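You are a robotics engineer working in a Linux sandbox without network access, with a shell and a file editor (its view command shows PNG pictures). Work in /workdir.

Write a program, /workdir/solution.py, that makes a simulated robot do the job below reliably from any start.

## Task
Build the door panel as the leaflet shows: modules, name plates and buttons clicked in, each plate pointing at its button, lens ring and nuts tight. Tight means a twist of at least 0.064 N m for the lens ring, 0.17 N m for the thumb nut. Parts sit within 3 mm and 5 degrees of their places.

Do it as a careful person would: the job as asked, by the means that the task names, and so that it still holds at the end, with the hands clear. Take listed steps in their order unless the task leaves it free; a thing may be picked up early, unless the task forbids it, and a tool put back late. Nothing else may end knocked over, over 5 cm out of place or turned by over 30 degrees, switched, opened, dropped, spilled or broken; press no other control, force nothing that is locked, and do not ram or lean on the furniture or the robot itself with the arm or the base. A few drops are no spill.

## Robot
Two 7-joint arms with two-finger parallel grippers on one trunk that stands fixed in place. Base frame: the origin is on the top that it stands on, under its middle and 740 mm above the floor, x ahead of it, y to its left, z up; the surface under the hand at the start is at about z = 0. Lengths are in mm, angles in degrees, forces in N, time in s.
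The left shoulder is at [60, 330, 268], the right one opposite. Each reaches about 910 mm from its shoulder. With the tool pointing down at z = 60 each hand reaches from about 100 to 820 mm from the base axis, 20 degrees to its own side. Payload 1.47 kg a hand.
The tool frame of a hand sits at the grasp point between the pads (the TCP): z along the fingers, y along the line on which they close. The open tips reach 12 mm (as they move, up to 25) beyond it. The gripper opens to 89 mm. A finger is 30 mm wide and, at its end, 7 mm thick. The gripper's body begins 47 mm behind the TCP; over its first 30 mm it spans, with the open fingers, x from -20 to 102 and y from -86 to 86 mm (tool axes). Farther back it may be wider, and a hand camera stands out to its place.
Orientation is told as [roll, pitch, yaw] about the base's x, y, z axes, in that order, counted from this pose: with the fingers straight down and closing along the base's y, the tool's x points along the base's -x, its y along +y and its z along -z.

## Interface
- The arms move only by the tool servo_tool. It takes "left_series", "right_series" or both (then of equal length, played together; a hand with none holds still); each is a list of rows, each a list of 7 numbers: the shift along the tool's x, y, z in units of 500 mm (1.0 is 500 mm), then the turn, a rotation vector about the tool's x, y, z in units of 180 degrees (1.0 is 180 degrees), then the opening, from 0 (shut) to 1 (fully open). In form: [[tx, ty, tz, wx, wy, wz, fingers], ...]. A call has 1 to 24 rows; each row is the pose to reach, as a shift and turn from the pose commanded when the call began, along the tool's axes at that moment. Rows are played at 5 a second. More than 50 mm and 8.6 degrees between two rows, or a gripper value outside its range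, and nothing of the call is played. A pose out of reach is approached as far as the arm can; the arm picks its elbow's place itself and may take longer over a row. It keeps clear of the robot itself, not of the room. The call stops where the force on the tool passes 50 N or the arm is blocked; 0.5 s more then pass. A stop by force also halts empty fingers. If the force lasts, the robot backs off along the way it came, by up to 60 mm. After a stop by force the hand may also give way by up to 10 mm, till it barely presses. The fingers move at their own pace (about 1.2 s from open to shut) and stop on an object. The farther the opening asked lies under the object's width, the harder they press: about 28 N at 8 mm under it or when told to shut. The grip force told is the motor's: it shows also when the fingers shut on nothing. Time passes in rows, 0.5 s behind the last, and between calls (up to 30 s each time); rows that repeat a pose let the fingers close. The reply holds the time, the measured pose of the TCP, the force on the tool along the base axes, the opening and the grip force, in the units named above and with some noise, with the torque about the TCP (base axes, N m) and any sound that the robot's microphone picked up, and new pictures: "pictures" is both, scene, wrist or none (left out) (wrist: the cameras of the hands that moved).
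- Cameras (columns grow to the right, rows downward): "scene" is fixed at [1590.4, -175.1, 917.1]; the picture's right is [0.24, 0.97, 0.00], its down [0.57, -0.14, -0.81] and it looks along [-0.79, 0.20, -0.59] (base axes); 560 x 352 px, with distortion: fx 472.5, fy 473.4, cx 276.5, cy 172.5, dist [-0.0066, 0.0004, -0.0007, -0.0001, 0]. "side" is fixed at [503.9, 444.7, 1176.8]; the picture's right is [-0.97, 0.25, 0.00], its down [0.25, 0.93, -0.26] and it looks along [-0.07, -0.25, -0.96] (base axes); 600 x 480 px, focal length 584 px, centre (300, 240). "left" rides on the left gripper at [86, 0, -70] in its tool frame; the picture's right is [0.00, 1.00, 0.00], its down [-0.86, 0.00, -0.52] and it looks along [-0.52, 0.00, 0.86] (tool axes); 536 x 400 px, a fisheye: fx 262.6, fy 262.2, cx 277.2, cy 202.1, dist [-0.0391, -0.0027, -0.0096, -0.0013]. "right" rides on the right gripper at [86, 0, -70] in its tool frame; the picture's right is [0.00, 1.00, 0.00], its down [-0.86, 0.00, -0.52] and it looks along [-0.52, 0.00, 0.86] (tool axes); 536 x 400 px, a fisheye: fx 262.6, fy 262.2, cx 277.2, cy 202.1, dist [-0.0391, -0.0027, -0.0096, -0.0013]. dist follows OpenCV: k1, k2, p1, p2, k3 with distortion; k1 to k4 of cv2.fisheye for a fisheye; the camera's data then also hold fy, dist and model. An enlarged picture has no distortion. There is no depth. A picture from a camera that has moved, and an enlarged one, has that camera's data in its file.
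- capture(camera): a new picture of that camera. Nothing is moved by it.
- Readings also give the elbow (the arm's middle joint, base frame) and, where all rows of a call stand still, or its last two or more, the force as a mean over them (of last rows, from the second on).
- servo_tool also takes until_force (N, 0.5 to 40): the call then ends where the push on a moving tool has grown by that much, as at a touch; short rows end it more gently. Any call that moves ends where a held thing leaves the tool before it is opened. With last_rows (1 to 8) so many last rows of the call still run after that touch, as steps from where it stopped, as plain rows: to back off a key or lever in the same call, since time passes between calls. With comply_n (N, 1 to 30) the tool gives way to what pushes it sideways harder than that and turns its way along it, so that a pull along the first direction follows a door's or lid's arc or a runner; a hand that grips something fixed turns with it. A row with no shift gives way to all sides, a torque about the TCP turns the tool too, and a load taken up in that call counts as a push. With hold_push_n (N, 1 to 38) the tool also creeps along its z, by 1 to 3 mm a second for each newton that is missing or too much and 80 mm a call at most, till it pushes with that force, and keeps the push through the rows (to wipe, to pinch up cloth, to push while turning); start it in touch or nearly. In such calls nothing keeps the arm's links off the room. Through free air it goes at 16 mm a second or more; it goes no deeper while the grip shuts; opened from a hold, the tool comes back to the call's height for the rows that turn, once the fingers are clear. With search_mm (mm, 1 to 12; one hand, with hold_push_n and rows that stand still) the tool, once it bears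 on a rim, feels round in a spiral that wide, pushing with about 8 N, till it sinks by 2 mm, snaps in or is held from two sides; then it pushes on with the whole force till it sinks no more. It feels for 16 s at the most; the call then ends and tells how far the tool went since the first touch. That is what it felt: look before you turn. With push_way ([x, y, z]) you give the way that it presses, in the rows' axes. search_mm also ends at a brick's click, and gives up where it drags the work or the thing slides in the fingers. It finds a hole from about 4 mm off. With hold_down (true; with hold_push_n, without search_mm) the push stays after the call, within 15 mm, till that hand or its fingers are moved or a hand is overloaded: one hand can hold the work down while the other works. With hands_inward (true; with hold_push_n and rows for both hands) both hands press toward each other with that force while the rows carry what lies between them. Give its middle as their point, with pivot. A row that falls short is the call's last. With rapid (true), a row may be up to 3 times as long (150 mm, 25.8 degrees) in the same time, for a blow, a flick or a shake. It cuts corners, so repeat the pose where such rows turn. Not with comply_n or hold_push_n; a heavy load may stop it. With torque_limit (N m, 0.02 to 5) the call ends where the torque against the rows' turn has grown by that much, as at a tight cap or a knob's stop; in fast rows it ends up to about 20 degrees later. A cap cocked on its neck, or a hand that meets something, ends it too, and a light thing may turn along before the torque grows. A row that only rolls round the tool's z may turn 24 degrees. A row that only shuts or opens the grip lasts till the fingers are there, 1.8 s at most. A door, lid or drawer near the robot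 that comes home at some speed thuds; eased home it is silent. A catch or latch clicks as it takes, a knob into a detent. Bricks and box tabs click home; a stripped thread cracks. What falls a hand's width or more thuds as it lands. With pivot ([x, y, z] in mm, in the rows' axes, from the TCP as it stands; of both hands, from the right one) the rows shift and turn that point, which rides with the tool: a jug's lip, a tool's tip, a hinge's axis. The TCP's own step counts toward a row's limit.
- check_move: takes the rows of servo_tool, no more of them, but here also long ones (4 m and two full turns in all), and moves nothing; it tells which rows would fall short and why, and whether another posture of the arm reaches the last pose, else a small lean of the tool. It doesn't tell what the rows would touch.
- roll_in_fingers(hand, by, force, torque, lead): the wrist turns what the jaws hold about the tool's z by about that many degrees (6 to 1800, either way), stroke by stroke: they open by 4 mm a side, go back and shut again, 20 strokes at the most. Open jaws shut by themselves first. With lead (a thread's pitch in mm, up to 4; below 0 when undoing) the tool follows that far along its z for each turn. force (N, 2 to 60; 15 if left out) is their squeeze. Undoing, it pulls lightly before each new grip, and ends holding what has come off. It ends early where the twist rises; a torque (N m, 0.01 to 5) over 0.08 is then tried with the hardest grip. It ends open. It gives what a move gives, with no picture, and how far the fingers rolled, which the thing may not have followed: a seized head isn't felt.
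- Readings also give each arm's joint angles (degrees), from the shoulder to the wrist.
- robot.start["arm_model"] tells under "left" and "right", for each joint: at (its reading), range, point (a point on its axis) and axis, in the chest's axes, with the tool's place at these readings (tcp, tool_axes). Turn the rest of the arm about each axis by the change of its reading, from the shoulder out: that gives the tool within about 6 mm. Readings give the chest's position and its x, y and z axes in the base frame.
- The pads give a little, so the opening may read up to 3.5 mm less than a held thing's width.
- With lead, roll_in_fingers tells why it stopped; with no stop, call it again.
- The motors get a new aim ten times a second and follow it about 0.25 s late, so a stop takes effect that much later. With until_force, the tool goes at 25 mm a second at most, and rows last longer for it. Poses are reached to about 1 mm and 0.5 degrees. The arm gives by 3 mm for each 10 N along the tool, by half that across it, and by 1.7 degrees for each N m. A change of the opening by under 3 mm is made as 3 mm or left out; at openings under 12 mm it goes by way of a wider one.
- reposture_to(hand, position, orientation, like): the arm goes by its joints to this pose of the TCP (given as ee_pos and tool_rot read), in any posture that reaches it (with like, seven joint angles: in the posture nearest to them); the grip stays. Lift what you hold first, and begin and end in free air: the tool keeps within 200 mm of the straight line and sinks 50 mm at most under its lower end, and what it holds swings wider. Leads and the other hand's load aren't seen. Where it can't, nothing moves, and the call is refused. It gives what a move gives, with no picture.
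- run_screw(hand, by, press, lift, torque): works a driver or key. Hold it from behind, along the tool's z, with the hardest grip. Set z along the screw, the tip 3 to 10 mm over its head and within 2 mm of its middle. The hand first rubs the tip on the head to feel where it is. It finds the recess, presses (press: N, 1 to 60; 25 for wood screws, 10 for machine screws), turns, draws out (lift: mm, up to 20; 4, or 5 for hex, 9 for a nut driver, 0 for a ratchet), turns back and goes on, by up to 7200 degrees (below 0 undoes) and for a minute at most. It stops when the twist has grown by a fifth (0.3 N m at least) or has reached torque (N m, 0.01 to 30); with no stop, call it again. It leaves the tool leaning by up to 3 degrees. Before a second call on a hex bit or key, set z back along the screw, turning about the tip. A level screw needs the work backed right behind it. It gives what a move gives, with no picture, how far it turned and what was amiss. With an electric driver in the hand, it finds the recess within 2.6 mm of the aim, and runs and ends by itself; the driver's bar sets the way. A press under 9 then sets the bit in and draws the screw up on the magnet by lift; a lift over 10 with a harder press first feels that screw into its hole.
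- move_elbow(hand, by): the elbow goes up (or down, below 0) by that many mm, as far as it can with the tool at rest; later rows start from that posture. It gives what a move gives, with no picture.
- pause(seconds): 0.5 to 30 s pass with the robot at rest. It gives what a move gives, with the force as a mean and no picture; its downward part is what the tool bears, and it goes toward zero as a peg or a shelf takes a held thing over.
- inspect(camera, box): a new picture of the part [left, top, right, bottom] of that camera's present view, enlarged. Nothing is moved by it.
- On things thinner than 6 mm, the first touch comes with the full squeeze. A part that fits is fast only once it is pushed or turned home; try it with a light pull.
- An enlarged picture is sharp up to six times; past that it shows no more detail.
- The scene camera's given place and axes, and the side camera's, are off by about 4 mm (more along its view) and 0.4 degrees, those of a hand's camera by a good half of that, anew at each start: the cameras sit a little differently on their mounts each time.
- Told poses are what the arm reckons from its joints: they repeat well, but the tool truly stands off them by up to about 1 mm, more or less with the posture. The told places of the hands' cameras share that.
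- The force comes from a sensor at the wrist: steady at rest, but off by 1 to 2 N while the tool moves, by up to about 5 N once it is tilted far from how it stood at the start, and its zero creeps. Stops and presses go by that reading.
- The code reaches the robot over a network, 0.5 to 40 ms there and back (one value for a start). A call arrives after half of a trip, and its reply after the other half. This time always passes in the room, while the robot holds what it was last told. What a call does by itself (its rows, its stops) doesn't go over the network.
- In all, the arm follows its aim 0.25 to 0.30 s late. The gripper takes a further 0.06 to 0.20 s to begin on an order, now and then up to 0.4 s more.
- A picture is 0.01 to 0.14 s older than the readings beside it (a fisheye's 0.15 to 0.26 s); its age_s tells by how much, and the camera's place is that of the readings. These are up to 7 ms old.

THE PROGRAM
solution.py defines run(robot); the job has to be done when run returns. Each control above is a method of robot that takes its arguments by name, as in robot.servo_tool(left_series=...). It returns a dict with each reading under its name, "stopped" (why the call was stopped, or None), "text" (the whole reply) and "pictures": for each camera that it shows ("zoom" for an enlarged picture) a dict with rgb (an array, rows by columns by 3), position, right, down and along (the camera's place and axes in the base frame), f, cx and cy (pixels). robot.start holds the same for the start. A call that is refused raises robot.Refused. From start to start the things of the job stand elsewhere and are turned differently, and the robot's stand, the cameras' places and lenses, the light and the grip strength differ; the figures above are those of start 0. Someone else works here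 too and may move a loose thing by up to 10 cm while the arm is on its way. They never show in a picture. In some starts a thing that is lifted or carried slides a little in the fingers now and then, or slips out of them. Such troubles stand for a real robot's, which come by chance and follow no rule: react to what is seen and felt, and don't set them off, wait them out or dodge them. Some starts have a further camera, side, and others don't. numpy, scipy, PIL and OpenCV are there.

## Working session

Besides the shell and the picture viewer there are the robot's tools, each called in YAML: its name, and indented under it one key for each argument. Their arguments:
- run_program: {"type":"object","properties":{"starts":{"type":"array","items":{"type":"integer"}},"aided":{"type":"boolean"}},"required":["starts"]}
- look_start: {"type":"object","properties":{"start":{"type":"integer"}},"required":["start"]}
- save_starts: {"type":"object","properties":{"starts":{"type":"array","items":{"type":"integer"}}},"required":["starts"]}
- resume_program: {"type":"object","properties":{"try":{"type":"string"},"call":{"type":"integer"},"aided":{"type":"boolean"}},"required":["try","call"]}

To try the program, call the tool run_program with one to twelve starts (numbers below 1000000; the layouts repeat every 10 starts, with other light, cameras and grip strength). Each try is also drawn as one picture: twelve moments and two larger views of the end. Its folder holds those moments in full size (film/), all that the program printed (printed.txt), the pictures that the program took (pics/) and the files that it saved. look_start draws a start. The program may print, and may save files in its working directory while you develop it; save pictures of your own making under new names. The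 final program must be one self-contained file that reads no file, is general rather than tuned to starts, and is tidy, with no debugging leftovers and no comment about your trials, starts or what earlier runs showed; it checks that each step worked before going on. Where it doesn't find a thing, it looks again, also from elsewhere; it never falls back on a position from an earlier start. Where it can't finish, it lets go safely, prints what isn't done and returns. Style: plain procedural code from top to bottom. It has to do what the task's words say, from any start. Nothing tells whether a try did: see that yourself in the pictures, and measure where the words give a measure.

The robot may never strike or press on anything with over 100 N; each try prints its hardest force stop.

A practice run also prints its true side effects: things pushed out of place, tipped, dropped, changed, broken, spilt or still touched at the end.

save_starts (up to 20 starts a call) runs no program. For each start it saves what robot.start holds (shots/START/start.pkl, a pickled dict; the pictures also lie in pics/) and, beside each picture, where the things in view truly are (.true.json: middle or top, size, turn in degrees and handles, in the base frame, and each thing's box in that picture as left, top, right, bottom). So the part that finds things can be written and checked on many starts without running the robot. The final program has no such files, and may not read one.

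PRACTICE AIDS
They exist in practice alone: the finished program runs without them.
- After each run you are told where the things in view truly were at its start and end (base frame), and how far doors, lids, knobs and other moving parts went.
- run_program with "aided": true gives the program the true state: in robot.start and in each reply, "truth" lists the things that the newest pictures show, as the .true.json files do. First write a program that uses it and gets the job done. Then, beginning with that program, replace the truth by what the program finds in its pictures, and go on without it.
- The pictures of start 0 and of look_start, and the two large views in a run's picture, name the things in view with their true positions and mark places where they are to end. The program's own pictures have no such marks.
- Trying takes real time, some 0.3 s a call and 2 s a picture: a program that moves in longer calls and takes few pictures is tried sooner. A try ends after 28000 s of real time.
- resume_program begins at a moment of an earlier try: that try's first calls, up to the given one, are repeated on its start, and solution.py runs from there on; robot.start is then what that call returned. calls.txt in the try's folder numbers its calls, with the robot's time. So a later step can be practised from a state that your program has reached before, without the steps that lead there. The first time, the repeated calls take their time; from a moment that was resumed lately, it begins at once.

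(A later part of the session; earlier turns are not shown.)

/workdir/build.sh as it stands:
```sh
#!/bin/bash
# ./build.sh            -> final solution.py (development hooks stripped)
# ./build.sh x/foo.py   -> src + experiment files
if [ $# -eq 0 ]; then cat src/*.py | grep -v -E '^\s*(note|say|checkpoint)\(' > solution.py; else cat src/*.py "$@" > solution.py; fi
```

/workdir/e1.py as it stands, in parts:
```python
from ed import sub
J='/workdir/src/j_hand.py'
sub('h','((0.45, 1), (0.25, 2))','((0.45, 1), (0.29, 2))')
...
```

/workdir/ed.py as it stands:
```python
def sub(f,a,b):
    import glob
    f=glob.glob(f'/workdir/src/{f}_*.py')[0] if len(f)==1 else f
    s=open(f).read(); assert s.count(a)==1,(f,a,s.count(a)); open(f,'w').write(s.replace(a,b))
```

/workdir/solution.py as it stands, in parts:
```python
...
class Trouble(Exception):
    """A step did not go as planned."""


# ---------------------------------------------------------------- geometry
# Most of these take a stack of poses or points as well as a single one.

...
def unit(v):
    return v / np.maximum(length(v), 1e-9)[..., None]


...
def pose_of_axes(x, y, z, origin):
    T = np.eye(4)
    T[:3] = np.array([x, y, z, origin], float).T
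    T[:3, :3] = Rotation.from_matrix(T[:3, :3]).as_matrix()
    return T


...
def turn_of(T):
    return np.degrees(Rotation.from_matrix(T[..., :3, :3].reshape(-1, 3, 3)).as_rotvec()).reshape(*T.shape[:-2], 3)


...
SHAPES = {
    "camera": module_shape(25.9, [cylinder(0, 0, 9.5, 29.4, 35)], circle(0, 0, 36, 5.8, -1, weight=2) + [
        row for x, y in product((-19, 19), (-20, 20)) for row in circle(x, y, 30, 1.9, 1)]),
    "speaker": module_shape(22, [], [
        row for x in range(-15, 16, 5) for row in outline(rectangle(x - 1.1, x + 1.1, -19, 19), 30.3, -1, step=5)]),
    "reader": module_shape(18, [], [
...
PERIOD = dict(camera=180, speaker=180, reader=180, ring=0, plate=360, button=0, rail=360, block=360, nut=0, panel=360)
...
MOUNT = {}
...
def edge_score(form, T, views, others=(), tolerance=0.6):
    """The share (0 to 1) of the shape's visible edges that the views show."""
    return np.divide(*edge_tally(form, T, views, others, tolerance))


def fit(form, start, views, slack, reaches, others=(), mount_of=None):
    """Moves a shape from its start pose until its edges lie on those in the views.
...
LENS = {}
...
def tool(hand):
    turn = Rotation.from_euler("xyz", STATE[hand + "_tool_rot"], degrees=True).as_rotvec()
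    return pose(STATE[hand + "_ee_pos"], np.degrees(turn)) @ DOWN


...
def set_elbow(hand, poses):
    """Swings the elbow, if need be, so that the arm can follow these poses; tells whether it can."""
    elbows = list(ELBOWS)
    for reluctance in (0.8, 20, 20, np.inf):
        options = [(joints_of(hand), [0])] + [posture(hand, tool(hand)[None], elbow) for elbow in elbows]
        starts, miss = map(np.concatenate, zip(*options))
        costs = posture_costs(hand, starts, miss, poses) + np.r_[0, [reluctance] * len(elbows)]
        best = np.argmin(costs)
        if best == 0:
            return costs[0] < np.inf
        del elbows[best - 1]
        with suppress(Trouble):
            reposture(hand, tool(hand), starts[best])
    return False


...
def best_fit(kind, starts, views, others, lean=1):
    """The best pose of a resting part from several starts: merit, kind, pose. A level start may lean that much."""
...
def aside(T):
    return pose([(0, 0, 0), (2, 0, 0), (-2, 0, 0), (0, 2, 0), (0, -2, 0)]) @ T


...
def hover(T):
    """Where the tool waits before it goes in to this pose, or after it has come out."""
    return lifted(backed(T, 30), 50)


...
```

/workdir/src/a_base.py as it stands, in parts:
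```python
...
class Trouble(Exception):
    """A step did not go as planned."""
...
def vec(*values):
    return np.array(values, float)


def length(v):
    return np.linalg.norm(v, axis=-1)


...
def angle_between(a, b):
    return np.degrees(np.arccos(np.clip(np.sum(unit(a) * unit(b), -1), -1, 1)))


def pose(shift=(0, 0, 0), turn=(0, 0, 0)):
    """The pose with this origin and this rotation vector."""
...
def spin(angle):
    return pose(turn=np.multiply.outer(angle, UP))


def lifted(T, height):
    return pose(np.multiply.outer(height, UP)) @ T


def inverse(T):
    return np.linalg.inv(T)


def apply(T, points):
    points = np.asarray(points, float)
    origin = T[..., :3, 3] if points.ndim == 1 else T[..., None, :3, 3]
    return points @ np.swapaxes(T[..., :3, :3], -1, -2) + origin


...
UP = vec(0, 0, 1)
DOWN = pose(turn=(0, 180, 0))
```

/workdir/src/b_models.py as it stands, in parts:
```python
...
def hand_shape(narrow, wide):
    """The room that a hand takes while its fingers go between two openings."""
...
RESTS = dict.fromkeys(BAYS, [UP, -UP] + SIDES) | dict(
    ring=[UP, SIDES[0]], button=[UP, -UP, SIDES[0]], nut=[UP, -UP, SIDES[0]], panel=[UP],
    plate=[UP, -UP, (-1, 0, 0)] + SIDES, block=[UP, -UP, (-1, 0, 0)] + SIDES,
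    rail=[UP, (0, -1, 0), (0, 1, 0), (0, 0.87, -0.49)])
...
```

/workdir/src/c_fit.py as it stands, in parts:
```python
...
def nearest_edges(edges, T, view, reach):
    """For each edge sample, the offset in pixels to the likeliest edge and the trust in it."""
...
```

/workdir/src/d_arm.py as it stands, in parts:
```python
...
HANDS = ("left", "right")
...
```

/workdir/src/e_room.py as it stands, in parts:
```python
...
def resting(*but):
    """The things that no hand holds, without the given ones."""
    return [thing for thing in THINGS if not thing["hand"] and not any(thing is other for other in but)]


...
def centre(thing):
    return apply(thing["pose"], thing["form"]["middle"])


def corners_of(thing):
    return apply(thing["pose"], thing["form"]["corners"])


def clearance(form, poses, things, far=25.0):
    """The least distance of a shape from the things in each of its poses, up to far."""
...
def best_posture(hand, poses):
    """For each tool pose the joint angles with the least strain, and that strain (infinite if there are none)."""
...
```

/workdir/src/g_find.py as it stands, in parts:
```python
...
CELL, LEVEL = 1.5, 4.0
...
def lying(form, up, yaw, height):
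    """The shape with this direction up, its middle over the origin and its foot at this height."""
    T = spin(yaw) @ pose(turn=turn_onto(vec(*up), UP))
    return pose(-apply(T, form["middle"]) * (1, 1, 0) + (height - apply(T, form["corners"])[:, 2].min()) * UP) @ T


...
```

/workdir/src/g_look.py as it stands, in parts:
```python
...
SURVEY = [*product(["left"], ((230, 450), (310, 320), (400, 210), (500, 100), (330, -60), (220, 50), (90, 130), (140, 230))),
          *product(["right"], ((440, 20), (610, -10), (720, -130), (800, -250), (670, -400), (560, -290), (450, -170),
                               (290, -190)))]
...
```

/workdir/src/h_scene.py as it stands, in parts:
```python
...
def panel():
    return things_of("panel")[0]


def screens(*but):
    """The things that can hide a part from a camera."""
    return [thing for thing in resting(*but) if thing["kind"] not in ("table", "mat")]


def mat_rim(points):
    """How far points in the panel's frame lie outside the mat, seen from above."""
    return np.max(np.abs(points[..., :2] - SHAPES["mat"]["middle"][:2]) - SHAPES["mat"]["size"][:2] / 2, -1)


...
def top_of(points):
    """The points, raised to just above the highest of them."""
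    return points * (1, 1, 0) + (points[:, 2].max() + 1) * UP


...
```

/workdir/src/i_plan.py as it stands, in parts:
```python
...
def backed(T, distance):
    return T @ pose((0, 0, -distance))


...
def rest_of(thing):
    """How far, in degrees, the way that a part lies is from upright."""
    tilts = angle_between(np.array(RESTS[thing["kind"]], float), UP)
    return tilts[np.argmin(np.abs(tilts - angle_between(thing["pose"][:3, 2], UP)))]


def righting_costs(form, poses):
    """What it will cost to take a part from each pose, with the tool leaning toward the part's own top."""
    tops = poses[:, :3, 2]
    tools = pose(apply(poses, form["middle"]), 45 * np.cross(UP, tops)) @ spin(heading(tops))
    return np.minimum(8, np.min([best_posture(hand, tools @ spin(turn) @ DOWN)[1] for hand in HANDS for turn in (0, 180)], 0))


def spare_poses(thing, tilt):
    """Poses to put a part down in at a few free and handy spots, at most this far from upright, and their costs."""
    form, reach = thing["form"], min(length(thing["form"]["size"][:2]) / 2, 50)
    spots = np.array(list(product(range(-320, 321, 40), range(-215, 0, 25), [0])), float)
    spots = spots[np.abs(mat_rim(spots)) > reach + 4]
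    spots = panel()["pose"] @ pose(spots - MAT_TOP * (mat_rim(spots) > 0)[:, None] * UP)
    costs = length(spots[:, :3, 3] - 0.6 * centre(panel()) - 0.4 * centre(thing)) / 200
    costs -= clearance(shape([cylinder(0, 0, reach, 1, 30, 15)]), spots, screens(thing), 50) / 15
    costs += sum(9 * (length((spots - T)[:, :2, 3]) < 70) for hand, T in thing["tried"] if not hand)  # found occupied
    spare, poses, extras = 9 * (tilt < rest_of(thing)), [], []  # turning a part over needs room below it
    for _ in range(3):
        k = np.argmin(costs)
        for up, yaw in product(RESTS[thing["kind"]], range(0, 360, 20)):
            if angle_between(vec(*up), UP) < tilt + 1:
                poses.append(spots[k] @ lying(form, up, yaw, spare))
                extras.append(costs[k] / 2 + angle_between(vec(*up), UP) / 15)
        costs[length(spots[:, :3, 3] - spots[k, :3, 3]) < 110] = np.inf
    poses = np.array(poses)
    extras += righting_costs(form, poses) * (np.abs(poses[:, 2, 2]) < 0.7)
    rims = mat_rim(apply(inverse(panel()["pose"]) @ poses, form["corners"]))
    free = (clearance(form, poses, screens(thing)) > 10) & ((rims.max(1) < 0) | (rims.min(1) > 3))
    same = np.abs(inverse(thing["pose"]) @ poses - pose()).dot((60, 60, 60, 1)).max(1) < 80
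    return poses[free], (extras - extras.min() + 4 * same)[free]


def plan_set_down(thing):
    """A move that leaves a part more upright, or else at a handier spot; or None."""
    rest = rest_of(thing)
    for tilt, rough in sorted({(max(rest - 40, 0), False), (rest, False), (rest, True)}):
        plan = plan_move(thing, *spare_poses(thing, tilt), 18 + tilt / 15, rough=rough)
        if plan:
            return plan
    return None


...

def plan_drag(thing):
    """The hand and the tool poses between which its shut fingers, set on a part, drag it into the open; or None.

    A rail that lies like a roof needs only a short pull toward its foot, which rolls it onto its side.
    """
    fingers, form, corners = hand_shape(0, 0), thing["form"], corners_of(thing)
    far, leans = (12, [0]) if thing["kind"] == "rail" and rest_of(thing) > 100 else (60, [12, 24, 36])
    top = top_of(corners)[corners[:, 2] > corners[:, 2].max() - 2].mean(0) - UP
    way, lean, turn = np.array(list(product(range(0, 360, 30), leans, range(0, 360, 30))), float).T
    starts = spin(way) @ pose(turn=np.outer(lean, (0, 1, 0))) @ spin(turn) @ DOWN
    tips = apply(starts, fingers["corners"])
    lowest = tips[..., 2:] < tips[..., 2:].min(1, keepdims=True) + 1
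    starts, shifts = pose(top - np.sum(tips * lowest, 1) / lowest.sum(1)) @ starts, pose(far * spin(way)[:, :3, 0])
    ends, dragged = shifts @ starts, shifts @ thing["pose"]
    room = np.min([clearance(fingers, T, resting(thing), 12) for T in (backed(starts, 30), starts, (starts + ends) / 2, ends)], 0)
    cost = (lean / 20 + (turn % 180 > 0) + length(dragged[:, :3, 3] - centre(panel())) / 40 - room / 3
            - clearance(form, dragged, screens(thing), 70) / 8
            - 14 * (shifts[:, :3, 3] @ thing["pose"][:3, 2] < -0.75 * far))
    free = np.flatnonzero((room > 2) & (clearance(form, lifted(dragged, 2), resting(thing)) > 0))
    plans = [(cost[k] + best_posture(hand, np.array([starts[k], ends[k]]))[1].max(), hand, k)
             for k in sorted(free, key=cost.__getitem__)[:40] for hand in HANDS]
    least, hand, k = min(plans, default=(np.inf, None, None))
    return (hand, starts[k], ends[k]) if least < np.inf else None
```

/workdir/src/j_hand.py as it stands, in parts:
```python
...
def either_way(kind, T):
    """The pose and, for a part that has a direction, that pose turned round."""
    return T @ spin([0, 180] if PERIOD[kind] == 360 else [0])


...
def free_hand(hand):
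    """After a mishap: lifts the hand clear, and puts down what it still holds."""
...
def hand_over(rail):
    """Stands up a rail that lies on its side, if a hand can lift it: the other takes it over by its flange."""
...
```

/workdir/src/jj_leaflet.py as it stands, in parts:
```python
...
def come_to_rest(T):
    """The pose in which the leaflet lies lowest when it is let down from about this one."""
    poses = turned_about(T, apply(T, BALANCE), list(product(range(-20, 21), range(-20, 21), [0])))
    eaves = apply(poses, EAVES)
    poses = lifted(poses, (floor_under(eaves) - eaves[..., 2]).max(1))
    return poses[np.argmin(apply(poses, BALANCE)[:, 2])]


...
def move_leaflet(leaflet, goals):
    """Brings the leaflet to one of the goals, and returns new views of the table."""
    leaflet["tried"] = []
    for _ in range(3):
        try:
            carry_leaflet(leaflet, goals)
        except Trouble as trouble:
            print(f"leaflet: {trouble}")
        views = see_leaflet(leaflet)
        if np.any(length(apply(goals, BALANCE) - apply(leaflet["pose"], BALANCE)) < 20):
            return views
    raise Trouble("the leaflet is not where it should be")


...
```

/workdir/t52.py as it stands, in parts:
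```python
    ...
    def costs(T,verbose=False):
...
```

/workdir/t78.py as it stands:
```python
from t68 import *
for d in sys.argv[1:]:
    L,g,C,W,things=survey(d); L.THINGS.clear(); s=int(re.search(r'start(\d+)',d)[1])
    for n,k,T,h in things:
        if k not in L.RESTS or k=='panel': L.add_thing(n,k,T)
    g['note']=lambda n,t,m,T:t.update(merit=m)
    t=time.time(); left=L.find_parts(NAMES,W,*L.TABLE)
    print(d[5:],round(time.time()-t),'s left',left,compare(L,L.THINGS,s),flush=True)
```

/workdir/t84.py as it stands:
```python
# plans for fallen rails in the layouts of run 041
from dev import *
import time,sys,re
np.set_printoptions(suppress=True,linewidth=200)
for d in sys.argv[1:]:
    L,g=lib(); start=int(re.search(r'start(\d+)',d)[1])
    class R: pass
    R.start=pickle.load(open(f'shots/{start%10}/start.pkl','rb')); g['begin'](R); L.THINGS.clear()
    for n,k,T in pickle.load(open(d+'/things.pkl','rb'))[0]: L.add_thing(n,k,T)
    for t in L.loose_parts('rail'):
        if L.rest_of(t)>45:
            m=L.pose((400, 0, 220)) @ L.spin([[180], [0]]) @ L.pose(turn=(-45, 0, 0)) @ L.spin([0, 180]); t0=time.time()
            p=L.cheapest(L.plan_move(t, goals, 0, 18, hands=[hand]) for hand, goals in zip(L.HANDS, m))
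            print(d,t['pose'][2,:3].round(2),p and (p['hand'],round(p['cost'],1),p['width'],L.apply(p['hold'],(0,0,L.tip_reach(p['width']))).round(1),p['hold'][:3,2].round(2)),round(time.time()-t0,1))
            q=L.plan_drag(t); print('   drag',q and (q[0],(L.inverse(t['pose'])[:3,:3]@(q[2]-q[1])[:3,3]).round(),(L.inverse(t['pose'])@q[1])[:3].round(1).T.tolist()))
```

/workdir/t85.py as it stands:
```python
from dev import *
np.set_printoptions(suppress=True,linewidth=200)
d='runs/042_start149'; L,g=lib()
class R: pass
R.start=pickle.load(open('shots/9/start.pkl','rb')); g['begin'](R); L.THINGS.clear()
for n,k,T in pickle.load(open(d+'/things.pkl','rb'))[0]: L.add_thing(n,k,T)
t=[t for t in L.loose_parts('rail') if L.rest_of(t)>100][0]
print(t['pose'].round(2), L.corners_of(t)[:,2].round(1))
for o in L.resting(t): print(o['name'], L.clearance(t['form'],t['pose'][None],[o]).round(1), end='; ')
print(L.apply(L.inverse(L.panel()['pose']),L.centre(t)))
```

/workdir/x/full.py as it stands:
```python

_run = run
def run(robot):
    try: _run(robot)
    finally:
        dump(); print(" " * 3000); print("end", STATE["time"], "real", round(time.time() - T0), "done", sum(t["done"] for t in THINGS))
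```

```bash
cd /workdir && python3 - <<'E'
from ed import sub
s=open('src/i_plan.py').read()
a=s.index('def plan_drag')
s=s[:a]+'''def plan_drag(thing):
    """The hand and the tool poses between which its shut fingers, set on a part, drag it into the open; or None.

    A rail that lies like a roof rolls onto its side if the finger tips, set on flat, give it a short pull.
    """
    fingers, form, corners = hand_shape(0, 0), thing["form"], corners_of(thing)
    top = top_of(corners)[corners[:, 2] > corners[:, 2].max() - 2].mean(0) - UP
    way, lean, turn = np.array(list(product(range(0, 360, 30), (0, 12, 24, 36), range(0, 360, 30))), float).T
    starts, flat = spin(way) @ pose(turn=np.outer(lean, (0, 1, 0))) @ spin(turn) @ DOWN, lean == 0
    tips, shifts = apply(starts, fingers["corners"]), np.where(flat, 12, 60)[:, None] * spin(way)[:, :3, 0]
    lowest = tips[..., 2:] < tips[..., 2:].min(1, keepdims=True) + 1
    starts = pose(top - np.sum(tips * lowest, 1) / lowest.sum(1)) @ starts
    ends, dragged = pose(shifts) @ starts, pose(shifts) @ thing["pose"]
    stops = backed(starts, 30), starts, (starts + ends) / 2, ends
    room = np.min([clearance(fingers, T, resting(thing), 12) for T in stops], 0)
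    rolls = (thing["kind"] == "rail" and rest_of(thing) > 100) & (shifts @ thing["pose"][:3, 2] < -9)
    cost = (lean / 20 + (turn % 180 > 0) + length(dragged[:, :3, 3] - centre(panel())) / 40 - room / 3
            - clearance(form, dragged, screens(thing), 70) / 8 - 14 * rolls * (1 + flat))
    free = np.flatnonzero((room > 2) & (clearance(form, lifted(dragged, 2), resting(thing)) > 0) & (rolls | ~flat))
    plans = [(cost[k] + best_posture(hand, np.array([starts[k], ends[k]]))[1].max(), hand, k)
             for k in sorted(free, key=cost.__getitem__)[:40] for hand in HANDS]
    least, hand, k = min(plans, default=(np.inf, None, None))
    return (hand, starts[k], ends[k]) if least < np.inf else None
'''
a=s.index('    spare, poses, extras = 9 *'); b=s.index('def plan_set_down')
s=s[:a]+'''    spare = 9 * (tilt < rest_of(thing))  # turning a part over needs room below it
    ways = np.array([lying(form, up, yaw, spare) for up, yaw in product(RESTS[thing["kind"]], range(0, 360, 20))
                     if angle_between(vec(*up), UP) < tilt + 1])
    poses, extras = [], []
    while len(poses) < 3 and costs.min() < np.inf:
        k = np.argmin(costs)
        rims = mat_rim(apply(inverse(panel()["pose"]) @ spots[k] @ ways, form["corners"]))
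        free = (clearance(form, spots[k] @ ways, screens(thing)) > 10) & ((rims.max(1) < 0) | (rims.min(1) > 3))
        if free.any():
            poses.append(spots[k] @ ways[free])
            extras.append(costs[k] / 2 + angle_between(ways[free, :3, 2], UP) / 15)
        costs[length(spots[:, :3, 3] - spots[k, :3, 3]) < (110 if free.any() else 1)] = np.inf
    if not poses:
        raise Trouble(f"there is no room to put the {thing['name']} down")
    poses, extras = np.concatenate(poses), np.concatenate(extras)
    extras += righting_costs(form, poses) * (np.abs(poses[:, 2, 2]) < 0.7)
    same = np.abs(inverse(thing["pose"]) @ poses - pose()).dot((60, 60, 60, 1)).max(1) < 80
    return poses, extras - extras.min() + 4 * same


'''+s[b:]
open('src/i_plan.py','w').write(s)
E
sed -n '/^def spare_poses/,/^def plan_set_down/p' src/i_plan.py; ./build.sh x/dbg.py x/full.py; python3 t84.py runs/042_start149 runs/041_start146
cat >> t85.py <<'E'
import time
for t in L.THINGS:
    if t['kind'] in L.RESTS and t['kind']!='panel':
        t0=time.time(); P,e=L.spare_poses(t,L.rest_of(t)); print(t['name'],len(P),e.max().round(1),np.unique(L.apply(L.inverse(L.panel()['pose'])@P,t['form']['middle'])[:,:2].round(),axis=0).tolist(),round(time.time()-t0,2))
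E
python3 t85.py | tail -7
```

```text
def spare_poses(thing, tilt):
    """Poses to put a part down in at a few free and handy spots, at most this far from upright, and their costs."""
    form, reach = thing["form"], min(length(thing["form"]["size"][:2]) / 2, 50)
    spots = np.array(list(product(range(-320, 321, 40), range(-215, 0, 25), [0])), float)
    spots = spots[np.abs(mat_rim(spots)) > reach + 4]
    spots = panel()["pose"] @ pose(spots - MAT_TOP * (mat_rim(spots) > 0)[:, None] * UP)
    costs = length(spots[:, :3, 3] - 0.6 * centre(panel()) - 0.4 * centre(thing)) / 200
    costs -= clearance(shape([cylinder(0, 0, reach, 1, 30, 15)]), spots, screens(thing), 50) / 15
    costs += sum(9 * (length((spots - T)[:, :2, 3]) < 70) for hand, T in thing["tried"] if not hand)  # found occupied
    spare = 9 * (tilt < rest_of(thing))  # turning a part over needs room below it
    ways = np.array([lying(form, up, yaw, spare) for up, yaw in product(RESTS[thing["kind"]], range(0, 360, 20))
                     if angle_between(vec(*up), UP) < tilt + 1])
    poses, extras = [], []
    while len(poses) < 3 and costs.min() < np.inf:
        k = np.argmin(costs)
        rims = mat_rim(apply(inverse(panel()["pose"]) @ spots[k] @ ways, form["corners"]))
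        free = (clearance(form, spots[k] @ ways, screens(thing)) > 10) & ((rims.max(1) < 0) | (rims.min(1) > 3))
        if free.any():
            poses.append(spots[k] @ ways[free])
            extras.append(costs[k] / 2 + angle_between(ways[free, :3, 2], UP) / 15)
        costs[length(spots[:, :3, 3] - spots[k, :3, 3]) < (110 if free.any() else 1)] = np.inf
    if not poses:
        raise Trouble(f"there is no room to put the {thing['name']} down")
    poses, extras = np.concatenate(poses), np.concatenate(extras)
    extras += righting_costs(form, poses) * (np.abs(poses[:, 2, 2]) < 0.7)
    same = np.abs(inverse(thing["pose"]) @ poses - pose()).dot((60, 60, 60, 1)).max(1) < 80
    return poses, extras - extras.min() + 4 * same


def plan_set_down(thing):
runs/042_start149 [-0.    0.94 -0.34] None 1.7
   drag ('left', array([41., 15., 41.]), [[-0.9, 0.3, 0.2], [-0.2, 0.0, -1.0], [-0.3, -1.0, 0.0], [-9.4, 35.7, -4.9]])
runs/041_start146 [-0.    0.87 -0.49] None 0.8
   drag ('left', array([  3.,  -6., -10.]), [[-0.3, 0.5, 0.8], [-1.0, -0.1, -0.2], [0.0, -0.9, 0.5], [-0.0, 28.5, -12.1]])
runs/041_start146 [-0.    0.87 -0.49] None 0.9
   drag ('right', array([ 6., -5., -9.]), [[-0.5, 0.4, 0.8], [-0.9, -0.2, -0.4], [0.0, -0.9, 0.5], [-0.0, 28.5, -12.1]])
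reader 54 4.0 [[-280.0, -140.0], [80.0, -140.0], [280.0, -65.0]] 0.22
camera 54 4.0 [[-280.0, -15.0], [80.0, -140.0], [280.0, -15.0]] 0.18
speaker 54 0.3 [[-320.0, -65.0], [80.0, -140.0], [280.0, -15.0]] 0.2
block 54 4.7 [[-320.0, -65.0], [120.0, -115.0], [280.0, -40.0]] 0.23
block 45 1.6 [[-320.0, -65.0], [80.0, -115.0], [280.0, -40.0]] 0.2
rail 6 1.9 [[-0.0, -115.0], [120.0, -90.0], [280.0, -15.0]] 0.14
rail 45 18.3 [[-200.0, -115.0], [-40.0, -115.0], [280.0, -40.0]] 0.56
```

```bash
cd /workdir && cp solution.py old/sol_042.py; ./build.sh && awk 'length>120{n++} END{print n, NR}' solution.py; awk 'length>120{print FILENAME":"FNR": "$0}' src/*.py | grep -v -E ': +(note|say)\(' ; python3 -m pyflakes solution.py 2>&1 | head; head -5 runs/040_start135/calls.txt; grep -c snap runs/040_start135/calls.txt
```

```text
20 2183
src/f_move.py:75:         apart = [length(T[:3, 3] - tool(hand)[:3, 3]) + 5 * length(turn_of(T @ inverse(tool(hand)))) for T in poses[:22]]
src/f_move.py:244:         MOUNT[hand] = inverse(tool(hand)) @ pose_of_axes(*(LENS[hand][k] for k in ("right", "down", "along", "position")))
src/g_find.py:119:             for direction, shift in zip(directions, np.round(edges[:, ::-1] / (LEVEL, CELL, CELL)).astype(int).tolist()):
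src/g_look.py:7: SURVEY = [*product(["left"], ((230, 450), (310, 320), (400, 210), (500, 100), (330, -60), (220, 50), (90, 130), (140, 230))),
src/g_look.py:50:     ways = np.array([apply(spin(a) @ pose(turn=(0, slant, 0)), UP) for slant in (14, 28, 42) for a in range(0, 360, 30)])
src/h_scene.py:22:             points.append(met[(np.abs(unit(across) @ (b - a)) < 4) & (far > 120) & (met[:, 2] > 45) & (met[:, 2] < 330)])
src/h_scene.py:84:         coarse = np.pad(np.clip(image[::3, ::3], 0, 255).astype(np.uint8), ((1, 1), (1, 1), (0, 0)), constant_values=128)
src/h_scene.py:199:     return edge_score(SHAPES[kind], T, views, others) * (0.95 + 0.05 * T[2, 2]) - 0.04 * max(amiss - 1, 0) - 0.1 * printed
src/h_scene.py:263:             fits = [option for kind in kinds if sharp and SHAPES[kind]["size"].max() < 1.5 * length(np.ptp(blob, axis=0)) + 10
src/h_scene.py:304:     for _, _, T in sorted((best_fit(kind, [T], views, screens(), 8) for T in starts), key=lambda option: -option[0])[:5]:
src/i_plan.py:7: PINCHES = {kind: [(limits, 1, 9, 0), (limits, 0, 9, 0)] for kind, half in (("camera", 25.9), ("speaker", 22), ("reader", 18))
src/i_plan.py:84:     cost[fair] = (lean[fair] / 30) ** 2 + np.maximum(*(best_posture(hand, T)[1] for T in (tools[fair], hover(tools[fair]))))
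src/i_plan.py:124:         if least > (best["cost"] - 0.7 if best else worst) or at_start.cache_info().misses + at_goal.cache_info().misses > 500:
src/i_plan.py:126:         cost = least - groups[k]["cost"].min() + np.where(groups[k]["coaxial"] | (not coaxial), groups[k]["cost"], np.inf)
src/i_plan.py:130:             best = dict(cost=cost.min(), thing=thing, hand=hand, width=groups[k]["width"], start=starts[i], goal=goals[j],
src/i_plan.py:149:     return np.minimum(8, np.min([best_posture(hand, tools @ spin(turn) @ DOWN)[1] for hand in HANDS for turn in (0, 180)], 0))
src/j_hand.py:46:     starts = [T for way in (either_way(kind, thing["pose"]) if PERIOD[kind] else (thing["pose"], over)) for T in aside(way)]
src/j_hand.py:126:         fits += [fit(form, lifted(thing["pose"], -down), views, slack, (3, 2, 1.5, 1, 0.7, 0.5, 0.5)) for down in (0, 3, 6)]
src/jj_leaflet.py:8: RIDGE_HOLDS = np.concatenate([pose((0, 11.2, -9.1), (-30, 0, 0)) @ pose((-195 * end, 0, 0), (0, 90 * end, 0)) @ spin([0, 180])
src/jj_leaflet.py:37:     flat = inverse(panel()["pose"]) @ come_to_rest(pose(apply(panel()["pose"], (0, 600, 0)) - centre(leaflet)) @ leaflet["pose"])
python3.13: No module named pyflakes
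1 1.4 s servo_tool
2 2.8 s servo_tool
3 6.4 s reposture_to
4 9.9 s reposture_to
5 12.9 s reposture_to
0
```

```bash
cd /workdir && python3 - <<'E'
from ed import sub
J='/workdir/src/j_hand.py'; GF='/workdir/src/g_find.py'; GL='/workdir/src/g_look.py'; JJ='/workdir/src/jj_leaflet.py'
sub('f','''        apart = [length(T[:3, 3] - tool(hand)[:3, 3]) + 5 * length(turn_of(T @ inverse(tool(hand)))) for T in poses[:22]]
        poses = poses[np.argmin(apart) if stop else 22:]
''','''        left = inverse(tool(hand)) @ poses[:22]
        poses = poses[np.argmin(length(left[:, :3, 3]) + 5 * length(turn_of(left))) if stop else 22:]
''')
sub('f','''        MOUNT[hand] = inverse(tool(hand)) @ pose_of_axes(*(LENS[hand][k] for k in ("right", "down", "along", "position")))''',
'''        camera = pose_of_axes(*(LENS[hand][key] for key in ("right", "down", "along", "position")))
        MOUNT[hand] = inverse(tool(hand)) @ camera''')
sub(GF,'''            for direction, shift in zip(directions, np.round(edges[:, ::-1] / (LEVEL, CELL, CELL)).astype(int).tolist()):
''','''            shifts = np.round(edges[:, ::-1] / (LEVEL, CELL, CELL)).astype(int)
            for direction, shift in zip(directions, shifts.tolist()):
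''')
sub(GL,'''SURVEY = [*product(["left"], ((230, 450), (310, 320), (400, 210), (500, 100), (330, -60), (220, 50), (90, 130), (140, 230))),
          *product(["right"], ((440, 20), (610, -10), (720, -130), (800, -250), (670, -400), (560, -290), (450, -170),
                               (290, -190)))]
''','''SURVEY = [("left", spot) for spot in ((230, 450), (310, 320), (400, 210), (500, 100),
                                      (330, -60), (220, 50), (90, 130), (140, 230))]
SURVEY += [("right", spot) for spot in ((440, 20), (610, -10), (720, -130), (800, -250),
                                        (670, -400), (560, -290), (450, -170), (290, -190))]
''')
sub(GL,'''    ways = np.array([apply(spin(a) @ pose(turn=(0, slant, 0)), UP) for slant in (14, 28, 42) for a in range(0, 360, 30)])
''','''    ways = np.concatenate([apply(spin(range(0, 360, 30)) @ pose(turn=(0, slant, 0)), UP) for slant in (14, 28, 42)])
''')
sub('h','''            points.append(met[(np.abs(unit(across) @ (b - a)) < 4) & (far > 120) & (met[:, 2] > 45) & (met[:, 2] < 330)])
''','''            crossing = (np.abs(unit(across) @ (b - a)) < 4) & (far > 120)
            points.append(met[crossing & (met[:, 2] > 45) & (met[:, 2] < 330)])
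''')
sub('h','''        coarse = np.pad(np.clip(image[::3, ::3], 0, 255).astype(np.uint8), ((1, 1), (1, 1), (0, 0)), constant_values=128)
''','''        coarse = np.clip(image[::3, ::3], 0, 255).astype(np.uint8)
        coarse = np.pad(coarse, ((1, 1), (1, 1), (0, 0)), constant_values=128)
''')
sub('h','''    return edge_score(SHAPES[kind], T, views, others) * (0.95 + 0.05 * T[2, 2]) - 0.04 * max(amiss - 1, 0) - 0.1 * printed
''','''    score = edge_score(SHAPES[kind], T, views, others)
    return score * (0.95 + 0.05 * T[2, 2]) - 0.04 * max(amiss - 1, 0) - 0.1 * printed
''')
sub('h','''            fits = [option for kind in kinds if sharp and SHAPES[kind]["size"].max() < 1.5 * length(np.ptp(blob, axis=0)) + 10
''','''            longest = 1.5 * length(np.ptp(blob, axis=0)) + 10
            fits = [option for kind in kinds if sharp and SHAPES[kind]["size"].max() < longest
''')
sub('h','''    for _, _, T in sorted((best_fit(kind, [T], views, screens(), 8) for T in starts), key=lambda option: -option[0])[:5]:
''','''    fits = [best_fit(kind, [T], views, screens(), 8) for T in starts]
    for _, _, T in sorted(fits, key=lambda option: -option[0])[:5]:
''')
sub('i','''PINCHES = {kind: [(limits, 1, 9, 0), (limits, 0, 9, 0)] for kind, half in (("camera", 25.9), ("speaker", 22), ("reader", 18))
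           for limits in [(-half, half, -27, 27, 0, 29.4)]} | dict(
''','''PINCHES = {kind: [((-half, half, -27, 27, 0, 29.4), axis, 9, 0) for axis in (1, 0)]
           for kind, half in (("camera", 25.9), ("speaker", 22), ("reader", 18))} | dict(
''')
sub('i','''    cost[fair] = (lean[fair] / 30) ** 2 + np.maximum(*(best_posture(hand, T)[1] for T in (tools[fair], hover(tools[fair]))))
''','''    strains = [best_posture(hand, T)[1] for T in (tools[fair], hover(tools[fair]))]
    cost[fair] = (lean[fair] / 30) ** 2 + np.maximum(*strains)
''')
sub('i','''        if least > (best["cost"] - 0.7 if best else worst) or at_start.cache_info().misses + at_goal.cache_info().misses > 500:
            break
        cost = least - groups[k]["cost"].min() + np.where(groups[k]["coaxial"] | (not coaxial), groups[k]["cost"], np.inf)
        cost = cost + at_start(k, i)
''','''        effort, group = at_start.cache_info().misses + at_goal.cache_info().misses, groups[k]
        if least > (best["cost"] - 0.7 if best else worst) or effort > 500:
            break
        cost = least - group["cost"].min() + np.where(group["coaxial"] | (not coaxial), group["cost"], np.inf)
        cost = cost + at_start(k, i)
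''')
sub('i','''            best = dict(cost=cost.min(), thing=thing, hand=hand, width=groups[k]["width"], start=starts[i], goal=goals[j],
                        hold=groups[k]["holds"][np.argmin(cost)], rough=rough)
''','''            best = dict(cost=cost.min(), thing=thing, hand=hand, width=group["width"], start=starts[i], goal=goals[j],
                        hold=group["holds"][np.argmin(cost)], rough=rough)
''')
sub('i','''    return np.minimum(8, np.min([best_posture(hand, tools @ spin(turn) @ DOWN)[1] for hand in HANDS for turn in (0, 180)], 0))
''','''    strains = [best_posture(hand, tools @ spin(turn) @ DOWN)[1] for hand, turn in product(HANDS, (0, 180))]
    return np.minimum(np.min(strains, 0), 8)
''')
sub(J,'''    starts = [T for way in (either_way(kind, thing["pose"]) if PERIOD[kind] else (thing["pose"], over)) for T in aside(way)]
''','''    ways = either_way(kind, thing["pose"]) if PERIOD[kind] else (thing["pose"], over)
    starts = [T for way in ways for T in aside(way)]
''')
sub(J,'''        fits += [fit(form, lifted(thing["pose"], -down), views, slack, (3, 2, 1.5, 1, 0.7, 0.5, 0.5)) for down in (0, 3, 6)]
''','''        fits += [fit(form, T, views, slack, (3, 2, 1.5, 1, 0.7, 0.5, 0.5)) for T in lifted(thing["pose"], (0, -3, -6))]
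''')
sub(JJ,'''RIDGE_HOLDS = np.concatenate([pose((0, 11.2, -9.1), (-30, 0, 0)) @ pose((-195 * end, 0, 0), (0, 90 * end, 0)) @ spin([0, 180])
                              for end in (1, -1)])
''','''RIDGE = pose((0, 11.2, -9.1), (-30, 0, 0))
RIDGE_HOLDS = np.concatenate([RIDGE @ pose((-195 * end, 0, 0), (0, 90 * end, 0)) @ spin([0, 180]) for end in (1, -1)])
''')
sub(JJ,'''    flat = inverse(panel()["pose"]) @ come_to_rest(pose(apply(panel()["pose"], (0, 600, 0)) - centre(leaflet)) @ leaflet["pose"])
''','''    far_off = pose(apply(panel()["pose"], (0, 600, 0)) - centre(leaflet)) @ leaflet["pose"]
    flat = inverse(panel()["pose"]) @ come_to_rest(far_off)
''')
sub('a','''    """A step did not go as planned."""
''','''    """A step did not go as planned."""


MISHAPS = Trouble, ValueError  # the latter comes from a fit or a plan that has nothing to work on
''')
sub('k','''        except Trouble as trouble:
            print(f"{name}: {trouble}")''','''        except MISHAPS as trouble:
            print(f"{name}: {trouble}")''')
sub('k','''    except Trouble as trouble:
        print(f"Giving up''','''    except MISHAPS as trouble:
        print(f"Giving up''')
sub('k','''        with suppress(Trouble):
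            free_hand(hand)''','''        with suppress(*MISHAPS):
            free_hand(hand)''')
E
./build.sh && awk 'length>120{print FILENAME":"FNR": "$0}' solution.py
python3 - <<'E'
import ast,re,collections
s=open('/workdir/solution.py').read(); t=ast.parse(s)
names=collections.Counter(n.id for n in ast.walk(t) if isinstance(n,ast.Name) and isinstance(n.ctx,ast.Load))
for n in t.body:
    if isinstance(n,ast.FunctionDef):
        if not names[n.name]: print('unused fn',n.name)
        loads={x.id for x in ast.walk(n) if isinstance(x,ast.Name) and isinstance(x.ctx,ast.Load)}
        st={x.id for x in ast.walk(n) if isinstance(x,ast.Name) and isinstance(x.ctx,ast.Store)}|{a.arg for a in n.args.args}
        if st-loads-{'_'}: print(n.name,'unused locals',st-loads-{'_'})
    elif isinstance(n,ast.Assign):
        for x in ast.walk(n):
            if isinstance(x,ast.Name) and isinstance(x.ctx,ast.Store) and not names[x.id]: print('unused',x.id)
E
cat t35.py | head -30
```

```text
fit unused locals {'span'}
unused fn run
# whole job on the kinematic mock, vision stubbed
from t30 import *
from mock import Mock
for s in map(int,sys.argv[1:]):
    L,g=world(s); m=Mock(g,s%10); L.STATE['robot']=m; t0=time.time(); print('==',s)
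    lf=L.things_of('leaflet')[0]
    if s%10 in(5,8): lf['home']=lf['pose']; lf['pose']=pickle.load(open(f'aside{s%10}.pkl','rb'))
    g['see_leaflet']=lambda *a:0
    g['note']=lambda *a:0
    def say(p):
        m.width[p['hand']]=p['width']
        if VERB: print(p['thing']['name'],p['hand'],round(p['cost'],1),round(m.t),m.calls,round(time.time()-t0))
    g['say']=say
    for f in('confirm','measure','check_seat'): g[f]=lambda *a:0
    g['seat_view']=lambda *a:0; g['panel_seen']=lambda *a:L.panel()['pose']
    def drag_free(t):
        h,A,B=L.plan_drag(t); print('   drag',t['name'],h); L.go(h,L.hover(A),0); L.glide(h,A); L.glide(h,B); L.glide(h,L.hover(B)); t['pose']=L.pose((B-A)[:3,3])@t['pose']
    g["drag_free"]=drag_free
    def find_lost():
        for t in L.THINGS: t["lost"]=False
    g["find_lost"]=find_lost
    gr=g['grip']
    def grip(h,t,hold,w,*a): m.width[h]=w; gr(h,t,hold,w,*a)
    g['grip']=grip
    lg=g['let_go']
    def let_go(h): m.width[h]=0; lg(h)
    g['let_go']=let_go
    rp=g['reposture']
    def reposture(h,T,q):
        if VERB: print('    reposture',h,L.joints_of(h)[0].round(),q.round())
```

```bash
cd /workdir && python3 - <<'E'
from ed import sub
sub('c','points, left, offset, span, trust = nearest_edges(edges, T, view, reach)\n            E','points, left, offset, _, trust = nearest_edges(edges, T, view, reach)\n            E')
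E
./build.sh x/dbg.py x/full.py; timeout 500 python3 t35.py 3 9 2>&1 | tail; (timeout 300 python3 t78.py runs/040_start134 2>&1 | tail -22 | cut -c1-120)
```

```text
== 3
  sim 813 calls 299 cpu 63
== 9
  sim 745 calls 269 cpu 47
040_start134 195 s left [] rea:0.76 spe:0.74 cam:0.71 blo:0.61 rai:0.46 blo:0.39 rai:0.31 rin:0.70 but:0.55 whi:0.53 nut
```

run_program:
  starts: [150,151,152,153,154,155,156,157,158,159]
  aided: true

```text
start 150: the program ran to its end; ended at 3922 s after 2189 calls; force stops 0; side effects: none; picture: runs/043_start150/film.png
truly, at the start (base frame, mm): side rail middle [494.0, 70.0, 23.0], turned 135.0 degrees; end block middle [174.0, 449.0, 10.0], turned -173.0 degrees; side rail middle [603.0, 110.0, 20.0], turned 147.0 degrees; end block middle [403.0, 329.0, 10.0], turned -125.0 degrees; camera module middle [550.0, -263.0, 24.0], turned -177.0 degrees; speaker module middle [724.0, -294.0, 19.0], turned 144.0 degrees; reader module middle [625.0, -130.0, 23.0], turned 138.0 degrees; lens ring middle [718.0, -204.0, 14.0], turned 111.0 degrees; white name plate middle [146.0, 178.0, 16.0], turned 90.0 degrees; call button middle [300.0, 153.0, 16.0], turned 153.0 degrees; yellow name plate middle [237.0, 131.0, 16.0], turned 135.0 degrees; call button middle [244.0, 186.0, 16.0], turned 96.0 degrees; green name plate middle [85.0, 6.0, 8.0], turned 23.0 degrees; call button middle [167.0, 259.0, 16.0], turned -46.0 degrees; thumb nut middle [211.0, 317.0, 16.0], turned -88.0 degrees; thumb nut middle [236.0, 356.0, 16.0], turned 149.0 degrees
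truly, at the end (base frame, mm): side rail middle [400.0, -26.0, 53.0], turned 135.0 degrees; end block middle [523.0, -100.0, 48.0], turned -45.0 degrees; side rail middle [450.0, 24.0, 53.0], turned -45.0 degrees; end block middle [326.0, 97.0, 48.0], turned 136.0 degrees; camera module middle [496.0, -72.0, 38.0], turned 134.0 degrees; speaker module middle [459.0, -35.0, 35.0], turned 135.0 degrees; reader module middle [428.0, -4.0, 35.0], turned 135.0 degrees; lens ring middle [496.0, -72.0, 56.0], turned 44.0 degrees; white name plate middle [405.0, 34.0, 46.0], turned 135.0 degrees; call button middle [385.0, 14.0, 46.0], turned 66.0 degrees; yellow name plate middle [381.0, 58.0, 46.0], turned 135.0 degrees; call button middle [337.0, 62.0, 46.0], turned -31.0 degrees; green name plate middle [357.0, 82.0, 46.0], turned 135.0 degrees; call button middle [361.0, 38.0, 46.0], turned -15.0 degrees; thumb nut middle [322.0, 101.0, 66.0], turned -128.0 degrees; thumb nut middle [475.0, 159.0, 18.0], turned -87.0 degrees
                                                                                                                                                                                                                                                                                                                                                                                                                                                                                                                                                                                                                                                                                                                                                                                                                                                                                                                                                                                                                                                                                                                                                                                                                                                                                                                                                                                                             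                                                                                                                                                                                                                                                                                                                                                                                                                                                                                                                                                                                                                                                                                                                                                                                                                                                                                                                                                                                                                                                                                                                                                         
end 3921.6 real 5793 done 15

start 151: the program ran to its end; ended at 2126 s after 1143 calls; force stops 0; side effects: none; picture: runs/043_start151/film.png
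truly, at the start (base frame, mm): side rail middle [494.0, 70.0, 23.0], turned 135.0 degrees; end block middle [410.0, 304.0, 16.0], turned 123.0 degrees; side rail middle [610.0, 72.0, 23.0], turned -26.0 degrees; end block middle [291.0, 303.0, 18.0], turned 135.0 degrees; camera module middle [580.0, -191.0, 26.0], turned 135.0 degrees; speaker module middle [500.0, -300.0, 15.0], turned 2.0 degrees; reader module middle [641.0, -119.0, 23.0], turned -149.0 degrees; lens ring middle [701.0, -214.0, 14.0], turned -59.0 degrees; white name plate middle [65.0, 210.0, 9.0], turned 65.0 degrees; call button middle [290.0, 167.0, 16.0], turned 42.0 degrees; yellow name plate middle [237.0, 131.0, 16.0], turned 135.0 degrees; call button middle [242.0, 257.0, 16.0], turned -54.0 degrees; green name plate middle [194.0, 173.0, 16.0], turned 135.0 degrees; call button middle [151.0, 269.0, 16.0], turned -112.0 degrees; thumb nut middle [228.0, 313.0, 16.0], turned -117.0 degrees; thumb nut middle [258.0, 415.0, 11.0], turned -141.0 degrees
truly, at the end (base frame, mm): side rail middle [399.0, -26.0, 53.0], turned 135.0 degrees; end block middle [326.0, 98.0, 48.0], turned 135.0 degrees; side rail middle [450.0, 24.0, 53.0], turned -45.0 degrees; end block middle [522.0, -100.0, 48.0], turned -45.0 degrees; camera module middle [496.0, -72.0, 38.0], turned -46.0 degrees; speaker module middle [459.0, -35.0, 36.0], turned 135.0 degrees; reader module middle [428.0, -4.0, 35.0], turned 135.0 degrees; lens ring middle [496.0, -72.0, 56.0], turned -165.0 degrees; white name plate middle [405.0, 34.0, 46.0], turned 135.0 degrees; call button middle [337.0, 63.0, 46.0], turned 37.0 degrees; yellow name plate middle [381.0, 58.0, 46.0], turned 135.0 degrees; call button middle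 [361.0, 38.0, 46.0], turned -51.0 degrees; green name plate middle [357.0, 82.0, 46.0], turned 136.0 degrees; call button middle [385.0, 14.0, 46.0], turned -44.0 degrees; thumb nut middle [526.0, -102.0, 66.0], turned -175.0 degrees; thumb nut middle [323.0, 102.0, 66.0], turned -92.0 degrees
                                                                                                                                                                                                                                                                                                                                                                                                                                                                                                                                                                                                                                                                                                                                                                                                                                                                                                                                                                                                                                                                                                                                                                                                                                                                                                                                                                                                                                                                                                                                                                                                                                                                                                                                                                                                                                                                                                                                                                                                                                                                                                                                                                                        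                                                                                                                                                                                                                                                                                                                                                                              
end 2126.4 real 3692 done 16

start 152: the program ran to its end; ended at 1401 s after 710 calls; force stops 0; side effects: none; picture: runs/043_start152/film.png
truly, at the start (base frame, mm): side rail middle [494.0, 70.0, 23.0], turned 135.0 degrees; end block middle [477.0, 153.0, 18.0], turned -142.0 degrees; side rail middle [649.0, 69.0, 15.0], turned -40.0 degrees; end block middle [291.0, 303.0, 18.0], turned 135.0 degrees; camera module middle [578.0, -223.0, 26.0], turned -39.0 degrees; speaker module middle [608.0, -330.0, 20.0], turned 145.0 degrees; reader module middle [697.0, -91.0, 23.0], turned -168.0 degrees; lens ring middle [693.0, -198.0, 14.0], turned 25.0 degrees; white name plate middle [105.0, 186.0, 13.0], turned 90.0 degrees; call button middle [283.0, 177.0, 16.0], turned 135.0 degrees; yellow name plate middle [237.0, 131.0, 16.0], turned 135.0 degrees; call button middle [240.0, 219.0, 16.0], turned 135.0 degrees; green name plate middle [194.0, 173.0, 16.0], turned 135.0 degrees; call button middle [163.0, 258.0, 16.0], turned 59.0 degrees; thumb nut middle [201.0, 324.0, 16.0], turned 128.0 degrees; thumb nut middle [391.0, 310.0, 9.0], turned -63.0 degrees
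truly, at the end (base frame, mm): side rail middle [399.0, -25.0, 53.0], turned 135.0 degrees; end block middle [522.0, -99.0, 48.0], turned -45.0 degrees; side rail middle [449.0, 24.0, 53.0], turned -45.0 degrees; end block middle [325.0, 98.0, 48.0], turned 135.0 degrees; camera module middle [496.0, -72.0, 38.0], turned -46.0 degrees; speaker module middle [459.0, -35.0, 35.0], turned -45.0 degrees; reader module middle [427.0, -4.0, 35.0], turned 135.0 degrees; lens ring middle [496.0, -72.0, 56.0], turned -21.0 degrees; white name plate middle [405.0, 34.0, 46.0], turned 135.0 degrees; call button middle [361.0, 38.0, 46.0], turned 145.0 degrees; yellow name plate middle [381.0, 58.0, 46.0], turned 135.0 degrees; call button middle [385.0, 14.0, 46.0], turned 152.0 degrees; green name plate middle [357.0, 82.0, 46.0], turned 134.0 degrees; call button middle [337.0, 62.0, 46.0], turned 162.0 degrees; thumb nut middle [322.0, 101.0, 66.0], turned -5.0 degrees; thumb nut middle [526.0, -102.0, 66.0], turned -166.0 degrees
                                                                                                                                                                                                                                                                                                                                                                                                                                                                                                                                                                                                                                                                                                                                                                                                                                                                                                                                                                                                                                                                                                                                                                                                                                                                                                                                                                                                            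                                                                                                                                                                                                                                                                                                                                                                                                                                                                                                                                                                                                                                                                                                                                                                                                                                                                                                                                                                                                                                                                                                                                                          
end 1400.9 real 2701 done 16

start 153: the program ran to its end; ended at 1484 s after 753 calls; force stops 0; side effects: none; picture: runs/043_start153/film.png
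truly, at the start (base frame, mm): side rail middle [582.0, 101.0, 15.0], turned 139.0 degrees; end block middle [246.0, 413.0, 10.0], turned 46.0 degrees; side rail middle [482.0, 53.0, 23.0], turned 107.0 degrees; end block middle [412.0, 227.0, 16.0], turned 124.0 degrees; camera module middle [552.0, -286.0, 26.0], turned 154.0 degrees; speaker module middle [592.0, -369.0, 21.0], turned -137.0 degrees; reader module middle [645.0, -102.0, 23.0], turned -176.0 degrees; lens ring middle [671.0, -196.0, 14.0], turned -54.0 degrees; white name plate middle [52.0, 157.0, 9.0], turned 146.0 degrees; call button middle [272.0, 146.0, 16.0], turned -51.0 degrees; yellow name plate middle [202.0, 95.0, 16.0], turned 135.0 degrees; call button middle [206.0, 156.0, 16.0], turned -38.0 degrees; green name plate middle [159.0, 138.0, 16.0], turned 135.0 degrees; call button middle [160.0, 191.0, 16.0], turned -155.0 degrees; thumb nut middle [216.0, 255.0, 16.0], turned 10.0 degrees; thumb nut middle [199.0, 354.0, 9.0], turned -68.0 degrees
truly, at the end (base frame, mm): side rail middle [414.0, -11.0, 53.0], turned -45.0 degrees; end block middle [289.0, 62.0, 48.0], turned 135.0 degrees; side rail middle [364.0, -61.0, 53.0], turned 135.0 degrees; end block middle [488.0, -134.0, 48.0], turned -45.0 degrees; camera module middle [460.0, -107.0, 39.0], turned 134.0 degrees; speaker module middle [423.0, -70.0, 35.0], turned -45.0 degrees; reader module middle [392.0, -39.0, 35.0], turned 135.0 degrees; lens ring middle [460.0, -107.0, 56.0], turned 159.0 degrees; white name plate middle [369.0, -1.0, 46.0], turned 135.0 degrees; call button middle [301.0, 27.0, 46.0], turned -54.0 degrees; yellow name plate middle [345.0, 23.0, 46.0], turned 134.0 degrees; call button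 middle [326.0, 3.0, 46.0], turned -40.0 degrees; green name plate middle [321.0, 47.0, 46.0], turned 135.0 degrees; call button middle [350.0, -21.0, 46.0], turned 74.0 degrees; thumb nut middle [287.0, 66.0, 66.0], turned -86.0 degrees; thumb nut middle [490.0, -137.0, 66.0], turned -118.0 degrees
                                                                                                                                                                                                                                                                                                                                                                                                                                                                                                                                                                                                                                                                                                                                                                                                                                                                                                                                                                                                                                                                                                                                                                                                                                                                                                                                                                                                                                                                                                                                                                                                                                                                                                                                                                                                                                                                                                                                                                                                                                                                                                                                                                                   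                                                                                                                                                                                                                                                                                                                                                                                   
end 1483.8 real 2595 done 16

start 154: the program ran to its end; ended at 1613 s after 760 calls; force stops 0; side effects: none; picture: runs/043_start154/film.png
truly, at the start (base frame, mm): side rail middle [494.0, 0.0, 23.0], turned 135.0 degrees; end block middle [416.0, 234.0, 10.0], turned 46.0 degrees; side rail middle [611.0, 17.0, 21.0], turned 127.0 degrees; end block middle [307.0, 275.0, 18.0], turned -82.0 degrees; camera module middle [578.0, -311.0, 26.0], turned -149.0 degrees; speaker module middle [484.0, -431.0, 15.0], turned -71.0 degrees; reader module middle [647.0, -148.0, 23.0], turned -81.0 degrees; lens ring middle [708.0, -224.0, 14.0], turned -55.0 degrees; white name plate middle [67.0, 72.0, 8.0], turned -141.0 degrees; call button middle [294.0, 132.0, 16.0], turned 146.0 degrees; yellow name plate middle [237.0, 60.0, 16.0], turned 135.0 degrees; call button middle [252.0, 153.0, 16.0], turned -149.0 degrees; green name plate middle [194.0, 103.0, 16.0], turned 135.0 degrees; call button middle [166.0, 200.0, 16.0], turned 14.0 degrees; thumb nut middle [210.0, 264.0, 16.0], turned -96.0 degrees; thumb nut middle [182.0, 314.0, 8.0], turned -31.0 degrees
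truly, at the end (base frame, mm): side rail middle [449.0, -45.0, 53.0], turned -45.0 degrees; end block middle [325.0, 29.0, 48.0], turned 135.0 degrees; side rail middle [399.0, -95.0, 53.0], turned 135.0 degrees; end block middle [523.0, -168.0, 48.0], turned -45.0 degrees; camera module middle [496.0, -142.0, 38.0], turned 134.0 degrees; speaker module middle [459.0, -106.0, 36.0], turned -45.0 degrees; reader module middle [428.0, -74.0, 35.0], turned 135.0 degrees; lens ring middle [496.0, -142.0, 56.0], turned -20.0 degrees; white name plate middle [404.0, -36.0, 46.0], turned 134.0 degrees; call button middle [337.0, -8.0, 46.0], turned 158.0 degrees; yellow name plate middle [380.0, -12.0, 46.0], turned 135.0 degrees; call button middle [361.0, -32.0, 46.0], turned -124.0 degrees; green name plate middle [356.0, 12.0, 46.0], turned 135.0 degrees; call button middle [385.0, -56.0, 46.0], turned 44.0 degrees; thumb nut middle [322.0, 31.0, 66.0], turned -141.0 degrees; thumb nut middle [526.0, -172.0, 66.0], turned -58.0 degrees
                                                                                                                                                                                                                                                                                                                                                                                                                                                                                                                                                                                                                                                                                                                                                                                                                                                                                                                                                                                                                                                                                                                                                                                                                                                                                                                                                                                                  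                                                                                                                                                                                                                                                                                                                                                                                                                                                                                                                                                                                                                                                                                                                                                                                                                                                                                                                                                                                                                                                                                                                                                                    
end 1612.8 real 2970 done 16

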